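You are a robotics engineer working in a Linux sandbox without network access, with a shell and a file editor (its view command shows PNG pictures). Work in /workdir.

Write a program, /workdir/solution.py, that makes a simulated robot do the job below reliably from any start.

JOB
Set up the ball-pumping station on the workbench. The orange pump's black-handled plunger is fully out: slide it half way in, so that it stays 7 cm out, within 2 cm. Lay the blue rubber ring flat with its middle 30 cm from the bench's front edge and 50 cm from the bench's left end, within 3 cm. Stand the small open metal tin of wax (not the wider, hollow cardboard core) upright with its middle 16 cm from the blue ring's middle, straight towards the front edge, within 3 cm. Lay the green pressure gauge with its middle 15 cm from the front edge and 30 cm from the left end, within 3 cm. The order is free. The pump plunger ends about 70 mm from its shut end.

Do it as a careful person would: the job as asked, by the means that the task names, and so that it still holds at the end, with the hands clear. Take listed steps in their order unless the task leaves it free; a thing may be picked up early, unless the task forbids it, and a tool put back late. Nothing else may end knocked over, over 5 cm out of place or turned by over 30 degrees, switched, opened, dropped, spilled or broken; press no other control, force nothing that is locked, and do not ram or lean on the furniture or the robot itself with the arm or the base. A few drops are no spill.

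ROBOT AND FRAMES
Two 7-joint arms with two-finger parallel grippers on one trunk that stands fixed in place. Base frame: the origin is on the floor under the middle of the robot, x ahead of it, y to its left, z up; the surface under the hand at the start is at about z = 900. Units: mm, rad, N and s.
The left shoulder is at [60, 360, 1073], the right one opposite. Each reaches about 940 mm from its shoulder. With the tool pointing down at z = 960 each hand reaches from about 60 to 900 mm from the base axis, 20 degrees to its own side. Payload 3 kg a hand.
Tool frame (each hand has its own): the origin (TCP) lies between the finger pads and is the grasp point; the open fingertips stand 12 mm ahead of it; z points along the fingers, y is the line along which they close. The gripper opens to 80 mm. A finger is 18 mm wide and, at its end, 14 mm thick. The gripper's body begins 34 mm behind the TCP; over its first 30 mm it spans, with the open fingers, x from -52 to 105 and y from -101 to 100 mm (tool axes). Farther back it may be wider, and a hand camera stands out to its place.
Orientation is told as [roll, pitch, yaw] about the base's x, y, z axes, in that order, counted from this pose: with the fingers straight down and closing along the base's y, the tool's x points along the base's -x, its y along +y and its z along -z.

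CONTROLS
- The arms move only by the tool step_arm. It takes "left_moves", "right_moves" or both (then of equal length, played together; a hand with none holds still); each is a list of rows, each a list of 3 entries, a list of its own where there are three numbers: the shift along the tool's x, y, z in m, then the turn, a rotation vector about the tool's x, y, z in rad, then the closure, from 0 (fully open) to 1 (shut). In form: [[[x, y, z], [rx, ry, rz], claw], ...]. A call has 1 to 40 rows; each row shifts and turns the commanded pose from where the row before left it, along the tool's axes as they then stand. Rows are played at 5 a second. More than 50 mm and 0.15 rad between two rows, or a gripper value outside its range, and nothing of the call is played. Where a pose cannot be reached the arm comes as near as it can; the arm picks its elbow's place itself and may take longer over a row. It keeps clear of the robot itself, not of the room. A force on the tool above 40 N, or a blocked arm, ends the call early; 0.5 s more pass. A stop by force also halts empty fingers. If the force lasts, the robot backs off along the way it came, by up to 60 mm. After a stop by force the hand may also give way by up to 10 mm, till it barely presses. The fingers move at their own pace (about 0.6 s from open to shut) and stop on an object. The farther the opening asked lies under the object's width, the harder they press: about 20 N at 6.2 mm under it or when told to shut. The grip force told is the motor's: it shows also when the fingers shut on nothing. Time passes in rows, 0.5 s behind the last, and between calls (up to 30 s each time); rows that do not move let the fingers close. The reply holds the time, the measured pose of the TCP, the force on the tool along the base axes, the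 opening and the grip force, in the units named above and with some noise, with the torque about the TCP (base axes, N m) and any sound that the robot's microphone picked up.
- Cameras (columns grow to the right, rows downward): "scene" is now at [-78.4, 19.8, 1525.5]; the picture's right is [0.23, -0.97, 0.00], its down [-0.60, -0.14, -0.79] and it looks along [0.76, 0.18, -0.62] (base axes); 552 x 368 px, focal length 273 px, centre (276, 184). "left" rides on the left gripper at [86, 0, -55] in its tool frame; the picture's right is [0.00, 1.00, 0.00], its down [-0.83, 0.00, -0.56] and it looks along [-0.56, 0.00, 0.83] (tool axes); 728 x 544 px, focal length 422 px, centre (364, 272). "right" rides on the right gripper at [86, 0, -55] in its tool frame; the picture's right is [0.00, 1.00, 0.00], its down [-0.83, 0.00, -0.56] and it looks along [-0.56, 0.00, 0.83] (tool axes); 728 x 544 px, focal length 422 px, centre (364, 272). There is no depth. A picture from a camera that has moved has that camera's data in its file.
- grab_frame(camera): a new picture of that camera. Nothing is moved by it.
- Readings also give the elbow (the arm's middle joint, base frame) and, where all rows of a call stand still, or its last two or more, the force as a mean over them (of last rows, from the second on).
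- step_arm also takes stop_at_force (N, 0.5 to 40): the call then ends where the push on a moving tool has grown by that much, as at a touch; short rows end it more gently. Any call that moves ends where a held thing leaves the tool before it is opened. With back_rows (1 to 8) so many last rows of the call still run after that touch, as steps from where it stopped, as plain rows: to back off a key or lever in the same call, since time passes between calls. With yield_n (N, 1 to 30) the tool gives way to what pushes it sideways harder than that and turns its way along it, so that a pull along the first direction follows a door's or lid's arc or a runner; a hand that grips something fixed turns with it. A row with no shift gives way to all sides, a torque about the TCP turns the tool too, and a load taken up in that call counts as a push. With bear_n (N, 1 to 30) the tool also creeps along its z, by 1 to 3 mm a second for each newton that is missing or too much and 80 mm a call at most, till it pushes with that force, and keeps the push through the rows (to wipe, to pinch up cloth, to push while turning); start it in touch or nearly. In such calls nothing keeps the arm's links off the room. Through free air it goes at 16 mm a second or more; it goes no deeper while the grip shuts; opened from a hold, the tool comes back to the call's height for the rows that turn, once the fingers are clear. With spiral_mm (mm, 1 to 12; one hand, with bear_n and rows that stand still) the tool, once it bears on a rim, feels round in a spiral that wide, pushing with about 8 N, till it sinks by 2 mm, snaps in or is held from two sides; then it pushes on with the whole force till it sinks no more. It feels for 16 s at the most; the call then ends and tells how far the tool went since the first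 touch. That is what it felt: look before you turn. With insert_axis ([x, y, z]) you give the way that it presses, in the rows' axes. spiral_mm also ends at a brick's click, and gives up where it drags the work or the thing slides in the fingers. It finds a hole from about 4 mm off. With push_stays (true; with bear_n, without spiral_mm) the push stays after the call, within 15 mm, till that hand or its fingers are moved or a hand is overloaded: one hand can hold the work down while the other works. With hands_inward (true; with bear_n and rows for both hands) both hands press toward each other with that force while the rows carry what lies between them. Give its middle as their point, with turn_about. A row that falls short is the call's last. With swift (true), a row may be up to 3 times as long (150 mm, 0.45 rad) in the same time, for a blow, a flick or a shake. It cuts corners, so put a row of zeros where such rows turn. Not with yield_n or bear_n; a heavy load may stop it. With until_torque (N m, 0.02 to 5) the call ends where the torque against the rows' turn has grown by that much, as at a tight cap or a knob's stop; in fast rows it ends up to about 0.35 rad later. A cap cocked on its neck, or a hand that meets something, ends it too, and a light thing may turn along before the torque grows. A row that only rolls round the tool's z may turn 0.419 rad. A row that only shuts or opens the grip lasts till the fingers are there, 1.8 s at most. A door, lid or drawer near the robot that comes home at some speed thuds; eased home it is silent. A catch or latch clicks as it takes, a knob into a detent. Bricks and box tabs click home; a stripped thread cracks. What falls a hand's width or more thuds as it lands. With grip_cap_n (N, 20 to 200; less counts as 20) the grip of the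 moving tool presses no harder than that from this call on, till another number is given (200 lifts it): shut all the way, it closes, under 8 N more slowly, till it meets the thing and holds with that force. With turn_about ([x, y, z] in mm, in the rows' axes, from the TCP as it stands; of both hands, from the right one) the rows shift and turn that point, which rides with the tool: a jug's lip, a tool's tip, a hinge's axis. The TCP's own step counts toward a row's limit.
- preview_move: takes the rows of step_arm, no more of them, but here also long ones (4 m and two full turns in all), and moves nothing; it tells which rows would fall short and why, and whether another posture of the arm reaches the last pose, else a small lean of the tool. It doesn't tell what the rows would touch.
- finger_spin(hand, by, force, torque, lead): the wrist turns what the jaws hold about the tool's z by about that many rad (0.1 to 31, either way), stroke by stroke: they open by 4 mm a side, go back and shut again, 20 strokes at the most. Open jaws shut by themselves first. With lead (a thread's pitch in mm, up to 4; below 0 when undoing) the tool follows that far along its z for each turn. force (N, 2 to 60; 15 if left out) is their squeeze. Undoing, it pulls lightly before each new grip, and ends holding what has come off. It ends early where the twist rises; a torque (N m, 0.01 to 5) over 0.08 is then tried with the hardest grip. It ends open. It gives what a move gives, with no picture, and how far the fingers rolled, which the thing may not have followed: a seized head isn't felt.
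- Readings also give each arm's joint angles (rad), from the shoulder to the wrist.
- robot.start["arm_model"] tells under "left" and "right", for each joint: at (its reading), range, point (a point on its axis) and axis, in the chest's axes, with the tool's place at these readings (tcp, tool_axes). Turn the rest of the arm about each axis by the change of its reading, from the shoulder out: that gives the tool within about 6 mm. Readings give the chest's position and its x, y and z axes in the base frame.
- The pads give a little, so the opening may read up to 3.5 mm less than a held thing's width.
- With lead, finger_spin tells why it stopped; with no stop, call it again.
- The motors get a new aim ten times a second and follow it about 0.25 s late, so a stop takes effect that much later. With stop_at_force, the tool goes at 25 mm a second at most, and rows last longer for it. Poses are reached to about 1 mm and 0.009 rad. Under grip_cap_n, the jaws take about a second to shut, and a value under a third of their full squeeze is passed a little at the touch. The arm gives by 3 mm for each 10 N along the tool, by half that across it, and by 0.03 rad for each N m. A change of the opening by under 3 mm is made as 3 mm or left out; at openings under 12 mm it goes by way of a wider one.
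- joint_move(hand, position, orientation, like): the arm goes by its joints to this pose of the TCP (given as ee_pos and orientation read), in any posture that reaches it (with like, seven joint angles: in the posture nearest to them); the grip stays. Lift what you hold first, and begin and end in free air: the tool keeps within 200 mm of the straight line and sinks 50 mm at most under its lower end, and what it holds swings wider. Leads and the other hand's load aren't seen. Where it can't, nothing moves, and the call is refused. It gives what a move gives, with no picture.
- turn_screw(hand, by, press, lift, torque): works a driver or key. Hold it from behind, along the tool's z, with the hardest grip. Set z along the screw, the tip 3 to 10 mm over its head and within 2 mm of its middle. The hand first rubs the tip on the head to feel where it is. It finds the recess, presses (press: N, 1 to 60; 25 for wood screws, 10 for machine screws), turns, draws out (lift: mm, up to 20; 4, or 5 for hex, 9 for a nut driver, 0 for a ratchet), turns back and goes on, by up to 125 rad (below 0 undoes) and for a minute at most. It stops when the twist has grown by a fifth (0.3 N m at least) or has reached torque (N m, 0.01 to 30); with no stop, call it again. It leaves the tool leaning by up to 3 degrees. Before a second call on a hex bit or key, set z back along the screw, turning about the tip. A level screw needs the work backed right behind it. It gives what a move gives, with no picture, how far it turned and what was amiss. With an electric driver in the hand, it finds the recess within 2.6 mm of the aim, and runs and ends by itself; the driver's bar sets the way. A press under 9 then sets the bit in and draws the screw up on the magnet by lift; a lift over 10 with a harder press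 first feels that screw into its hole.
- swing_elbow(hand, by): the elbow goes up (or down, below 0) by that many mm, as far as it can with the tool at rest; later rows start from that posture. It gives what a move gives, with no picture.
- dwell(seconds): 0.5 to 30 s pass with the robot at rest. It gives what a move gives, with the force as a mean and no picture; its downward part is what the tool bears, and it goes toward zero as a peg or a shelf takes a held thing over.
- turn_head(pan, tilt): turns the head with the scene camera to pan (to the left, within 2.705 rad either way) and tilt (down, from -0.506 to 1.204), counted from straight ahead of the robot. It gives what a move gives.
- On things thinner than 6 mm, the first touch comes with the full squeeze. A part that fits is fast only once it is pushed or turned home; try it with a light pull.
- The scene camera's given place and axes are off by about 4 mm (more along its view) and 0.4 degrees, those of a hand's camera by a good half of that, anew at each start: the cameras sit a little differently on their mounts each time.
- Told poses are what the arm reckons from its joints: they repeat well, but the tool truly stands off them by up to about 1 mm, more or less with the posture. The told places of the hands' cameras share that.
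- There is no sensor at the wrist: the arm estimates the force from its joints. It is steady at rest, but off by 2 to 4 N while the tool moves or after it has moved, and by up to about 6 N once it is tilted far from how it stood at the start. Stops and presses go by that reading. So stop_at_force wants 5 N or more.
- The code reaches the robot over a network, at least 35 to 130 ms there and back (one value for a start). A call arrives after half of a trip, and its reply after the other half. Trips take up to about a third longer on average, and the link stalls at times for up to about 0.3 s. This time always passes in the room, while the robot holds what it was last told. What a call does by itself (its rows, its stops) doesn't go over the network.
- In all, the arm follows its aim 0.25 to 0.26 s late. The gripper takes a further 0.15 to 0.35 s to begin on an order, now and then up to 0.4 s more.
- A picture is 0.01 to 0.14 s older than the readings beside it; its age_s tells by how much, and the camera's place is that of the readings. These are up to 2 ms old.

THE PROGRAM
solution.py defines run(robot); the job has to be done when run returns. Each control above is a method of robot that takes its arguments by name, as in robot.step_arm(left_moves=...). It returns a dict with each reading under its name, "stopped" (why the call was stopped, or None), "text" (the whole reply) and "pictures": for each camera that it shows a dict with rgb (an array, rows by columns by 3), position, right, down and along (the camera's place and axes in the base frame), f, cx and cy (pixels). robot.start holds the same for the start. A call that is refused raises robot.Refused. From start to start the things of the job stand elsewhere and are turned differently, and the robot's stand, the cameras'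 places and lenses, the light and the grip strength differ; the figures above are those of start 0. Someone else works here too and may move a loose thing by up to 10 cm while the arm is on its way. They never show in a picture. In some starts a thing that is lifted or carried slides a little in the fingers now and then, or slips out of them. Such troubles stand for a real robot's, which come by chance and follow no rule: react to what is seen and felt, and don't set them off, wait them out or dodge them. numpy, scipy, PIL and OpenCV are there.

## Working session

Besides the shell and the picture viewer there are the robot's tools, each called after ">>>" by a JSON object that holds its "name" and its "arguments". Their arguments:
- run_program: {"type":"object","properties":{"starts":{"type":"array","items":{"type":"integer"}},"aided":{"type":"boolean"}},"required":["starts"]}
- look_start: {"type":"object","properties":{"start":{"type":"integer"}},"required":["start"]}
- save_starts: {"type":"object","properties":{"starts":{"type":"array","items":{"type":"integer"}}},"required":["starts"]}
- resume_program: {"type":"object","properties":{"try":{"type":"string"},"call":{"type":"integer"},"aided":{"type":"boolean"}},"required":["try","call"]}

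Start 0 reads:
t: 0.0
left_ee_pos: [548.9, 277.0, 1143.9]
left_orientation: [0.0, 0.0, 0.0]
left_contact_force: [0.0, 0.0, 0.0]
left_wrist_torque: [0.0, 0.0, 0.0]
left_width: 79.9
left_grasp_force: 0.1
left_joint angles: [0.075, -0.201, 0.087, 2.105, 0.019, 1.237, 0.154]
left_elbow: [76.8, 351.9, 1398.8]
right_ee_pos: [482.4, -254.1, 1163.5]
right_orientation: [0.0, 0.0, 0.0]
right_contact_force: [0.0, 0.0, 0.0]
right_wrist_torque: [0.0, 0.0, 0.0]
right_width: 79.9
right_grasp_force: 0.0
right_joint angles: [0.133, -0.394, 0.098, 2.241, 0.038, 1.293, 0.211]
right_elbow: [14.1, -358.1, 1396.0]
chest position: [0.1, -0.1, 1073.2]
chest axes: [[1.0, 0.0, 0.0], [0.0, 1.0, 0.0], [0.0, 0.0, 1.0]]
head pan, tilt: [0.227, 0.668]
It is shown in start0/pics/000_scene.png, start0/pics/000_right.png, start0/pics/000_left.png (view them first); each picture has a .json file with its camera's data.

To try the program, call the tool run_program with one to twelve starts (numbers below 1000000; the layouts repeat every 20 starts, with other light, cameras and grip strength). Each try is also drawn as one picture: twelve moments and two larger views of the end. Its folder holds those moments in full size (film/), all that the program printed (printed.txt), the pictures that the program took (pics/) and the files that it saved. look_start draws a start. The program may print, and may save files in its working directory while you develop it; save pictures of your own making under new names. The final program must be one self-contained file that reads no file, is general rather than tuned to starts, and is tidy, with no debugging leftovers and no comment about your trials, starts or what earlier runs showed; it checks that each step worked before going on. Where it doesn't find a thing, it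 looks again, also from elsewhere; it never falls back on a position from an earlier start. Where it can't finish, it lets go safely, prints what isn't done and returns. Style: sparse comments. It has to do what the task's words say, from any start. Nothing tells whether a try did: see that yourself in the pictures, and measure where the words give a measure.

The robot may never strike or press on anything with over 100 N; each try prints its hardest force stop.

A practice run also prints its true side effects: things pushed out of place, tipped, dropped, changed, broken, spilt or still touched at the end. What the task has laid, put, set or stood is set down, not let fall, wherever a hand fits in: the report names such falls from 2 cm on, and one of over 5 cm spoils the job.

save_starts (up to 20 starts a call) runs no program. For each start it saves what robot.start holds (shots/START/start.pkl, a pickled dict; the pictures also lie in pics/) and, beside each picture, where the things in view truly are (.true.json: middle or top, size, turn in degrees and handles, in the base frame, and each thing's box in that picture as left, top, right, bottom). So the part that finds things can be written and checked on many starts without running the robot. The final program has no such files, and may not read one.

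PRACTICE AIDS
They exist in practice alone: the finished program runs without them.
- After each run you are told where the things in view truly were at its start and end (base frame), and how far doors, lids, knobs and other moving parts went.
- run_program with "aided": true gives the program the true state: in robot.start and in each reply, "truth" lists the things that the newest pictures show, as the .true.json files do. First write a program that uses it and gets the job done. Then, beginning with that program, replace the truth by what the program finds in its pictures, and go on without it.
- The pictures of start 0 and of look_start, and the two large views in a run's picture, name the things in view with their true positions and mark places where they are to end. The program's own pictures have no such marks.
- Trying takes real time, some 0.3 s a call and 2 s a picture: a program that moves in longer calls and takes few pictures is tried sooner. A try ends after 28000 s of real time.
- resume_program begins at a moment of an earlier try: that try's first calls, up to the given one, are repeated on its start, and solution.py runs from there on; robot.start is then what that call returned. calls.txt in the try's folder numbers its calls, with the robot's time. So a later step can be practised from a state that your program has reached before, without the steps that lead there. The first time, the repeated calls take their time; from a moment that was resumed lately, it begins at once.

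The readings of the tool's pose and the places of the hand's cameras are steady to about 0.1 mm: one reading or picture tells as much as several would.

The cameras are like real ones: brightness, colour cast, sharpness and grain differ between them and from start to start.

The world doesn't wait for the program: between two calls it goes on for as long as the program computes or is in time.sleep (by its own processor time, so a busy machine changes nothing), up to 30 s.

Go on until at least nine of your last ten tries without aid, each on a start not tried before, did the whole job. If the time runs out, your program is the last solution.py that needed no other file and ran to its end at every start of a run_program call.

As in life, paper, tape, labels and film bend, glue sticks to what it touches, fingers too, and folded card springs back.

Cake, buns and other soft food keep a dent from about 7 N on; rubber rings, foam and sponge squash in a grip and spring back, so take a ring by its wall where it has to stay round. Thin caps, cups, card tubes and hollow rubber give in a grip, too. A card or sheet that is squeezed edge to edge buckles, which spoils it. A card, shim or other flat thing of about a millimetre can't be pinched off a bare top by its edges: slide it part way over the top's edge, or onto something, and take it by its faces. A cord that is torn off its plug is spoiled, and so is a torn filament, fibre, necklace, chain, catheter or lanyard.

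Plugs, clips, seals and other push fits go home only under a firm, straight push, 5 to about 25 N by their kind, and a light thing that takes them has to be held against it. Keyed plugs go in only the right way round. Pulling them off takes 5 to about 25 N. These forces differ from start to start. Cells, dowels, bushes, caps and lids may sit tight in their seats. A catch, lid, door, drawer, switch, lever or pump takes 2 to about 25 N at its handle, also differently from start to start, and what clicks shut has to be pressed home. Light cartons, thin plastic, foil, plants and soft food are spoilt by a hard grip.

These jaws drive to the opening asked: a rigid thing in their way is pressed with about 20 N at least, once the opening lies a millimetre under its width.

```bash
cd /workdir; ls -laR . | head -50; cat start0/pics/*.json; nproc; free -g; python3 -c "import sys,cv2,scipy,numpy;print(sys.version,cv2.__version__,scipy.__version__,numpy.__version__)"; pip list 2>/dev/null
```

```text
.:
total 16
drwxr-xr-x  4 agent agent 4096 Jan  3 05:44 .
drwxr-xr-x 22 root  root  4096 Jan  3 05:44 ..
drwxr-xr-x  2 agent agent 4096 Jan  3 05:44 pics
drwxr-xr-x  3 agent agent 4096 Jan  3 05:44 start0

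./pics:
total 8
drwxr-xr-x 2 agent agent 4096 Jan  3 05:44 .
drwxr-xr-x 4 agent agent 4096 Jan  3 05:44 ..

./start0:
total 12
drwxr-xr-x 3 agent agent 4096 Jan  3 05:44 .
drwxr-xr-x 4 agent agent 4096 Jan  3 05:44 ..
drwxr-xr-x 2 agent agent 4096 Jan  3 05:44 pics

./start0/pics:
total 1392
drwxr-xr-x 2 agent agent   4096 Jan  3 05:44 .
drwxr-xr-x 3 agent agent   4096 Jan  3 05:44 ..
-rw-r--r-- 1 agent agent    192 Jan  1  1970 000_left.json
-rw-r--r-- 1 agent agent 527516 Jan  1  1970 000_left.png
-rw-r--r-- 1 agent agent    191 Jan  1  1970 000_right.json
-rw-r--r-- 1 agent agent 547704 Jan  1  1970 000_right.png
-rw-r--r-- 1 agent agent    194 Jan  1  1970 000_scene.json
-rw-r--r-- 1 agent agent 326854 Jan  1  1970 000_scene.png
{"position": [462.9, 277.2, 1198.6], "right": [0.0005, 1.0, 0.0006], "down": [0.8263, -0.0008, 0.5632], "along": [0.5632, 0.0003, -0.8263], "f": 421.9, "cx": 364.0, "cy": 272.0, "age_s": 0.04}{"position": [397.3, -254.5, 1217.3], "right": [0.0005, 1.0, 0.0006], "down": [0.8264, -0.0006, 0.563], "along": [0.563, 0.0002, -0.8264], "f": 421.9, "cx": 364.0, "cy": 272.0, "age_s": 0.04}{"position": [-78.4, 19.8, 1525.5], "right": [0.2257, -0.9742, 0.0], "down": [-0.6035, -0.1398, -0.785], "along": [0.7648, 0.1772, -0.6195], "f": 273.3, "cx": 276.0, "cy": 184.0, "age_s": 0.029}2
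               total        used        free      shared  buff/cache   available
Mem:               3           0           3           0           0           3
Swap:              0           0           0
3.13.15 (main, Aug  5 2026, 12:25:43) [GCC 15.3.0] 4.12.0 1.16.1 2.3.5
```

View /workdir/start0/pics/000_scene.png

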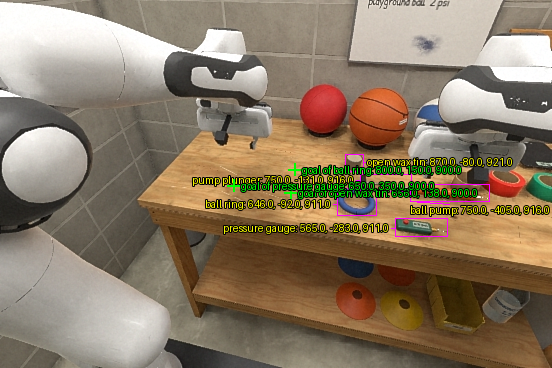

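View /workdir/start0/pics/000_left.png

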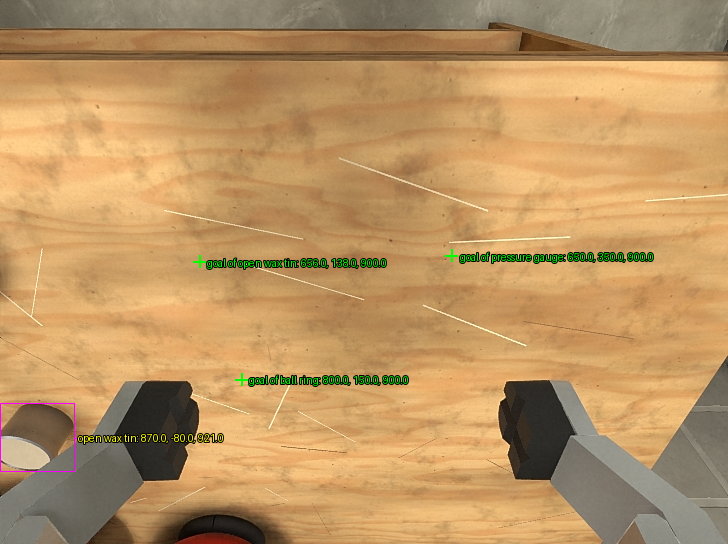

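View /workdir/start0/pics/000_right.png

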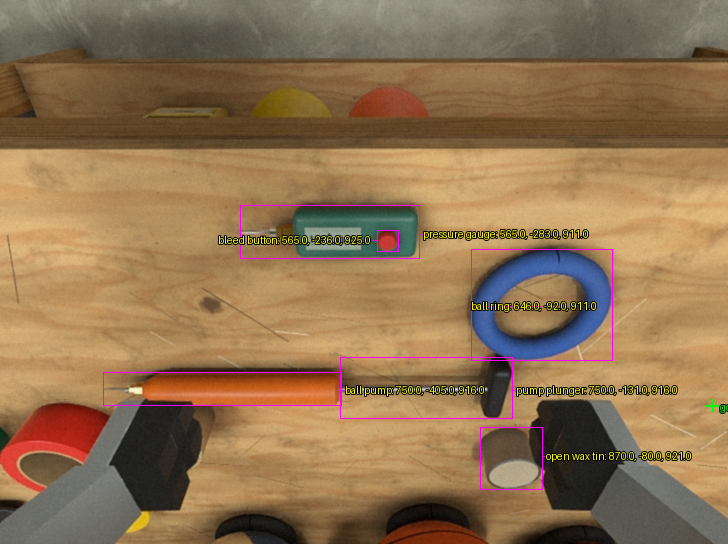

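>>> {"name": "save_starts", "arguments": {"starts": [0,1,2,3,4,5,6,7,8,9,10,11,12,13,14,15,16,17,18,19]}}

```text
shots/0: start.pkl, pics/000_scene.true.json, pics/000_right.true.json, pics/000_left.true.json
shots/1: start.pkl, pics/000_scene.true.json, pics/000_right.true.json, pics/000_left.true.json
shots/2: start.pkl, pics/000_scene.true.json, pics/000_right.true.json, pics/000_left.true.json
shots/3: start.pkl, pics/000_scene.true.json, pics/000_right.true.json, pics/000_left.true.json
shots/4: start.pkl, pics/000_scene.true.json, pics/000_right.true.json, pics/000_left.true.json
shots/5: start.pkl, pics/000_scene.true.json, pics/000_right.true.json, pics/000_left.true.json
shots/6: start.pkl, pics/000_scene.true.json, pics/000_right.true.json, pics/000_left.true.json
shots/7: start.pkl, pics/000_scene.true.json, pics/000_right.true.json, pics/000_left.true.json
shots/8: start.pkl, pics/000_scene.true.json, pics/000_right.true.json, pics/000_left.true.json
shots/9: start.pkl, pics/000_scene.true.json, pics/000_right.true.json, pics/000_left.true.json
shots/10: start.pkl, pics/000_scene.true.json, pics/000_right.true.json, pics/000_left.true.json
shots/11: start.pkl, pics/000_scene.true.json, pics/000_right.true.json, pics/000_left.true.json
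shots/12: start.pkl, pics/000_scene.true.json, pics/000_right.true.json, pics/000_left.true.json
shots/13: start.pkl, pics/000_scene.true.json, pics/000_right.true.json, pics/000_left.true.json
shots/14: start.pkl, pics/000_scene.true.json, pics/000_right.true.json, pics/000_left.true.json
shots/15: start.pkl, pics/000_scene.true.json, pics/000_right.true.json, pics/000_left.true.json
shots/16: start.pkl, pics/000_scene.true.json, pics/000_right.true.json, pics/000_left.true.json
shots/17: start.pkl, pics/000_scene.true.json, pics/000_right.true.json, pics/000_left.true.json
shots/18: start.pkl, pics/000_scene.true.json, pics/000_right.true.json, pics/000_left.true.json
shots/19: start.pkl, pics/000_scene.true.json, pics/000_right.true.json, pics/000_left.true.json
```

```bash
cd /workdir; ls shots/0/pics; cat shots/0/pics/*.true.json; python3 -c "
import pickle
s=pickle.load(open('shots/0/start.pkl','rb'))
for k,v in s.items():
    if k=='pictures':
        for c,p in v.items(): print(c,{a:(b if a!='rgb' else b.shape) for a,b in p.items()})
    else: print(k,repr(v))
"
```

```text
000_left.json
000_left.png
000_left.true.json
000_right.json
000_right.png
000_right.true.json
000_scene.json
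000_scene.png
000_scene.true.json
{"time_s": 0.0, "things": [{"name": "pump plunger", "centre": [750.0, -131.0, 916.0], "handles": [[750.0, -116.0, 916.0]], "moves": "slides", "axis": [0.0, 1.0, 0.0], "now": 140.0, "shut_open": [0.0, 140.0]}, {"name": "ball ring", "centre": [646.0, -92.0, 911.0], "size": [126.0, 126.0, 22.0], "yaw": -180.0, "tilt": 0, "foot_top_z": [900.0, 921.0]}, {"name": "free end of the workbench", "top": [875.0, 335.0, 900.0], "size": [720.0, 610.0], "yaw": -180.0}, {"name": "open wax tin", "centre": [870.0, -80.0, 921.0], "size": [63.0, 63.0, 43.0], "yaw": -180.0, "tilt": 0, "foot_top_z": [900.0, 943.0], "box": [0, 403, 74, 471]}, {"name": "pressure gauge", "centre": [565.0, -283.0, 911.0], "size": [42.0, 145.0, 22.0], "yaw": -180.0, "tilt": 0, "foot_top_z": [900.0, 922.0]}, {"name": "bleed button", "centre": [565.0, -236.0, 925.0], "moves": "slides", "axis": [0.0, 0.0, -1.0], "now": -0.0, "shut_open": [0.0, 3.0]}, {"name": "ball pump", "centre": [750.0, -405.0, 916.0], "size": [33.0, 250.0, 33.0], "yaw": -180.0, "tilt": 0, "foot_top_z": [900.0, 933.0]}]}{"time_s": 0.0, "things": [{"name": "pump plunger", "centre": [750.0, -131.0, 916.0], "handles": [[750.0, -116.0, 916.0]], "moves": "slides", "axis": [0.0, 1.0, 0.0], "now": 140.0, "shut_open": [0.0, 140.0], "box": [340, 357, 512, 418]}, {"name": "ball ring", "centre": [646.0, -92.0, 911.0], "size": [126.0, 126.0, 22.0], "yaw": -180.0, "tilt": 0, "foot_top_z": [900.0, 921.0], "box": [471, 249, 612, 360]}, {"name": "free end of the workbench", "top": [875.0, 335.0, 900.0], "size": [720.0, 610.0], "yaw": -180.0}, {"name": "open wax tin", "centre": [870.0, -80.0, 921.0], "size": [63.0, 63.0, 43.0], "yaw": -180.0, "tilt": 0, "foot_top_z": [900.0, 943.0], "box": [480, 427, 542, 489]}, {"name": "pressure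 gauge", "centre": [565.0, -283.0, 911.0], "size": [42.0, 145.0, 22.0], "yaw": -180.0, "tilt": 0, "foot_top_z": [900.0, 922.0], "box": [240, 205, 419, 258]}, {"name": "bleed button", "centre": [565.0, -236.0, 925.0], "moves": "slides", "axis": [0.0, 0.0, -1.0], "now": -0.0, "shut_open": [0.0, 3.0], "box": [377, 230, 398, 251]}, {"name": "ball pump", "centre": [750.0, -405.0, 916.0], "size": [33.0, 250.0, 33.0], "yaw": -180.0, "tilt": 0, "foot_top_z": [900.0, 933.0], "box": [103, 372, 341, 405]}]}{"time_s": 0.0, "things": [{"name": "pump plunger", "centre": [750.0, -131.0, 916.0], "handles": [[750.0, -116.0, 916.0]], "moves": "slides", "axis": [0.0, 1.0, 0.0], "now": 140.0, "shut_open": [0.0, 140.0], "box": [360, 174, 411, 191]}, {"name": "ball ring", "centre": [646.0, -92.0, 911.0], "size": [126.0, 126.0, 22.0], "yaw": -180.0, "tilt": 0, "foot_top_z": [900.0, 921.0], "box": [337, 188, 376, 215]}, {"name": "free end of the workbench", "top": [875.0, 335.0, 900.0], "size": [720.0, 610.0], "yaw": -180.0}, {"name": "open wax tin", "centre": [870.0, -80.0, 921.0], "size": [63.0, 63.0, 43.0], "yaw": -180.0, "tilt": 0, "foot_top_z": [900.0, 943.0], "box": [345, 154, 363, 171]}, {"name": "pressure gauge", "centre": [565.0, -283.0, 911.0], "size": [42.0, 145.0, 22.0], "yaw": -180.0, "tilt": 0, "foot_top_z": [900.0, 922.0], "box": [395, 218, 447, 236]}, {"name": "bleed button", "centre": [565.0, -236.0, 925.0], "moves": "slides", "axis": [0.0, 0.0, -1.0], "now": -0.0, "shut_open": [0.0, 3.0]}, {"name": "ball pump", "centre": [750.0, -405.0, 916.0], "size": [33.0, 250.0, 33.0], "yaw": -180.0, "tilt": 0, "foot_top_z": [900.0, 933.0], "box": [410, 184, 489, 201]}]}stopped None
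text 't: 0.0\nleft_ee_pos: [548.9, 277.0, 1143.9]\nleft_orientation: [0.0, 0.0, 0.0]\nleft_contact_force: [0.0, 0.0, 0.0]\nleft_wrist_torque: [0.0, 0.0, 0.0]\nleft_width: 79.9\nleft_grasp_force: 0.1\nleft_joint angles: [0.075, -0.201, 0.087, 2.105, 0.019, 1.237, 0.154]\nleft_elbow: [76.8, 351.9, 1398.8]\nright_ee_pos: [482.4, -254.1, 1163.5]\nright_orientation: [0.0, 0.0, 0.0]\nright_contact_force: [0.0, 0.0, 0.0]\nright_wrist_torque: [0.0, 0.0, 0.0]\nright_width: 79.9\nright_grasp_force: 0.0\nright_joint angles: [0.133, -0.394, 0.098, 2.241, 0.038, 1.293, 0.211]\nright_elbow: [14.1, -358.1, 1396.0]\nchest position: [0.1, -0.1, 1073.2]\nchest axes: [[1.0, 0.0, 0.0], [0.0, 1.0, 0.0], [0.0, 0.0, 1.0]]\nhead pan, tilt: [0.227, 0.668]'
t 0.0
left_ee_pos [548.9, 277.0, 1143.9]
left_orientation [0.0, 0.0, 0.0]
left_contact_force [0.0, 0.0, 0.0]
left_wrist_torque [0.0, 0.0, 0.0]
left_width 79.9
left_grasp_force 0.1
left_joint angles [0.075, -0.201, 0.087, 2.105, 0.019, 1.237, 0.154]
left_elbow [76.8, 351.9, 1398.8]
right_ee_pos [482.4, -254.1, 1163.5]
right_orientation [0.0, 0.0, 0.0]
right_contact_force [0.0, 0.0, 0.0]
right_wrist_torque [0.0, 0.0, 0.0]
right_width 79.9
right_grasp_force 0.0
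right_joint angles [0.133, -0.394, 0.098, 2.241, 0.038, 1.293, 0.211]
right_elbow [14.1, -358.1, 1396.0]
chest position [0.1, -0.1, 1073.2]
chest axes [[1.0, 0.0, 0.0], [0.0, 1.0, 0.0], [0.0, 0.0, 1.0]]
head pan, tilt [0.227, 0.668]
scene {'position': array([ -78.4,   19.8, 1525.5]), 'right': array([ 0.2257, -0.9742,  0.    ]), 'down': array([-0.6035, -0.1398, -0.785 ]), 'along': array([ 0.7648,  0.1772, -0.6195]), 'f': 273.3, 'cx': 276.0, 'cy': 184.0, 'age_s': 0.029, 'rgb': (368, 552, 3)}
right {'position': array([ 397.3, -254.5, 1217.3]), 'right': array([5.e-04, 1.e+00, 6.e-04]), 'down': array([ 8.264e-01, -6.000e-04,  5.630e-01]), 'along': array([ 5.630e-01,  2.000e-04, -8.264e-01]), 'f': 421.9, 'cx': 364.0, 'cy': 272.0, 'age_s': 0.04, 'rgb': (544, 728, 3)}
left {'position': array([ 462.9,  277.2, 1198.6]), 'right': array([5.e-04, 1.e+00, 6.e-04]), 'down': array([ 8.263e-01, -8.000e-04,  5.632e-01]), 'along': array([ 5.632e-01,  3.000e-04, -8.263e-01]), 'f': 421.9, 'cx': 364.0, 'cy': 272.0, 'age_s': 0.04, 'rgb': (544, 728, 3)}
arm_model {'left': {'at': [0.07487, -0.20054, 0.08674, 2.10504, 0.01833, 1.23657, 0.15376], 'range': [[-2.86234, 2.86234], [-1.72788, 1.72788], [-2.86234, 2.86234], [0.10472, 3.03687], [-2.86234, 2.86234], [-0.57596, 3.12414], [-3.64774, 2.07694]], 'point': [[60.0, 360.0, 0.0], [60.0, 360.0, 0.0], [-2.8, 364.7, 309.7], [77.0, 351.6, 326.0], [462.0, 290.3, 277.9], [462.0, 290.3, 277.9], [548.9, 276.8, 170.9]], 'axis': [[0.0, 0.0, -1.0], [0.0748, 0.9972, 0.0], [0.1986, -0.0149, -0.98], [0.1592, 0.9871, 0.0172], [-0.9335, 0.1448, 0.3282], [0.1532, 0.9882, -0.0001], [0.0002, 0.0001, 1.0]], 'slides': [False, False, False, False, False, False, False], 'tcp': [548.9, 276.8, 70.9], 'tool_axes': [[-1.0, 0.0001, 0.0002], [0.0001, 1.0, -0.0001], [-0.0002,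 -0.0001, -1.0]]}, 'right': {'at': [0.13195, -0.3941, 0.09774, 2.24083, 0.03875, 1.29364, 0.21153], 'range': [[-2.86234, 2.86234], [-1.72788, 1.72788], [-2.86234, 2.86234], [0.10472, 3.03687], [-2.86234, 2.86234], [-0.57596, 3.12414], [-3.64774, 2.07694]], 'point': [[60.0, -360.0, 0.0], [60.0, -360.0, 0.0], [-60.3, -376.0, 291.8], [13.8, -358.0, 323.3], [396.3, -272.6, 297.4], [396.3, -272.6, 297.4], [482.3, -254.1, 190.3]], 'axis': [[0.0, 0.0, 1.0], [-0.1315, 0.9913, 0.0], [-0.3806, -0.0505, 0.9234], [-0.2203, 0.9747, -0.0375], [0.9403, 0.202, -0.274], [-0.21, 0.9777, -0.0002], [-0.0004, -0.0002, -1.0]], 'slides': [False, False, False, False, False, False, False], 'tcp': [482.3, -254.1, 90.3], 'tool_axes': [[-1.0, 0.0, 0.0004], [0.0, 1.0, -0.0002], [-0.0004, -0.0002, -1.0]]}}
```

```bash
cd /workdir; mkdir -p dev; cat > dev/mont.py <<'E'
import sys,cv2,numpy as np
def mont(files,cols,out,scale=1.0,labels=None):
    ims=[]
    for i,f in enumerate(files):
        im=cv2.imread(f) if isinstance(f,str) else f.copy()
        if scale!=1: im=cv2.resize(im,None,fx=scale,fy=scale,interpolation=cv2.INTER_AREA if scale<1 else cv2.INTER_CUBIC)
        if labels: cv2.putText(im,str(labels[i]),(5,18),0,0.6,(0,255,255),2)
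        ims.append(im)
    h=max(i.shape[0] for i in ims);w=max(i.shape[1] for i in ims)
    rows=(len(ims)+cols-1)//cols
    M=np.zeros((rows*h,cols*w,3),np.uint8)
    for i,im in enumerate(ims):
        M[i//cols*h:i//cols*h+im.shape[0],i%cols*w:i%cols*w+im.shape[1]]=im
    cv2.imwrite(out,M)
E
python3 -c "
from dev.mont import mont
for k in range(2):
    r=range(k*10,k*10+10)
    mont([f'shots/{i}/pics/000_scene.png' for i in r],3,f'dev/sc{k}.png',labels=list(r))
"
```

```text
(no output)
```

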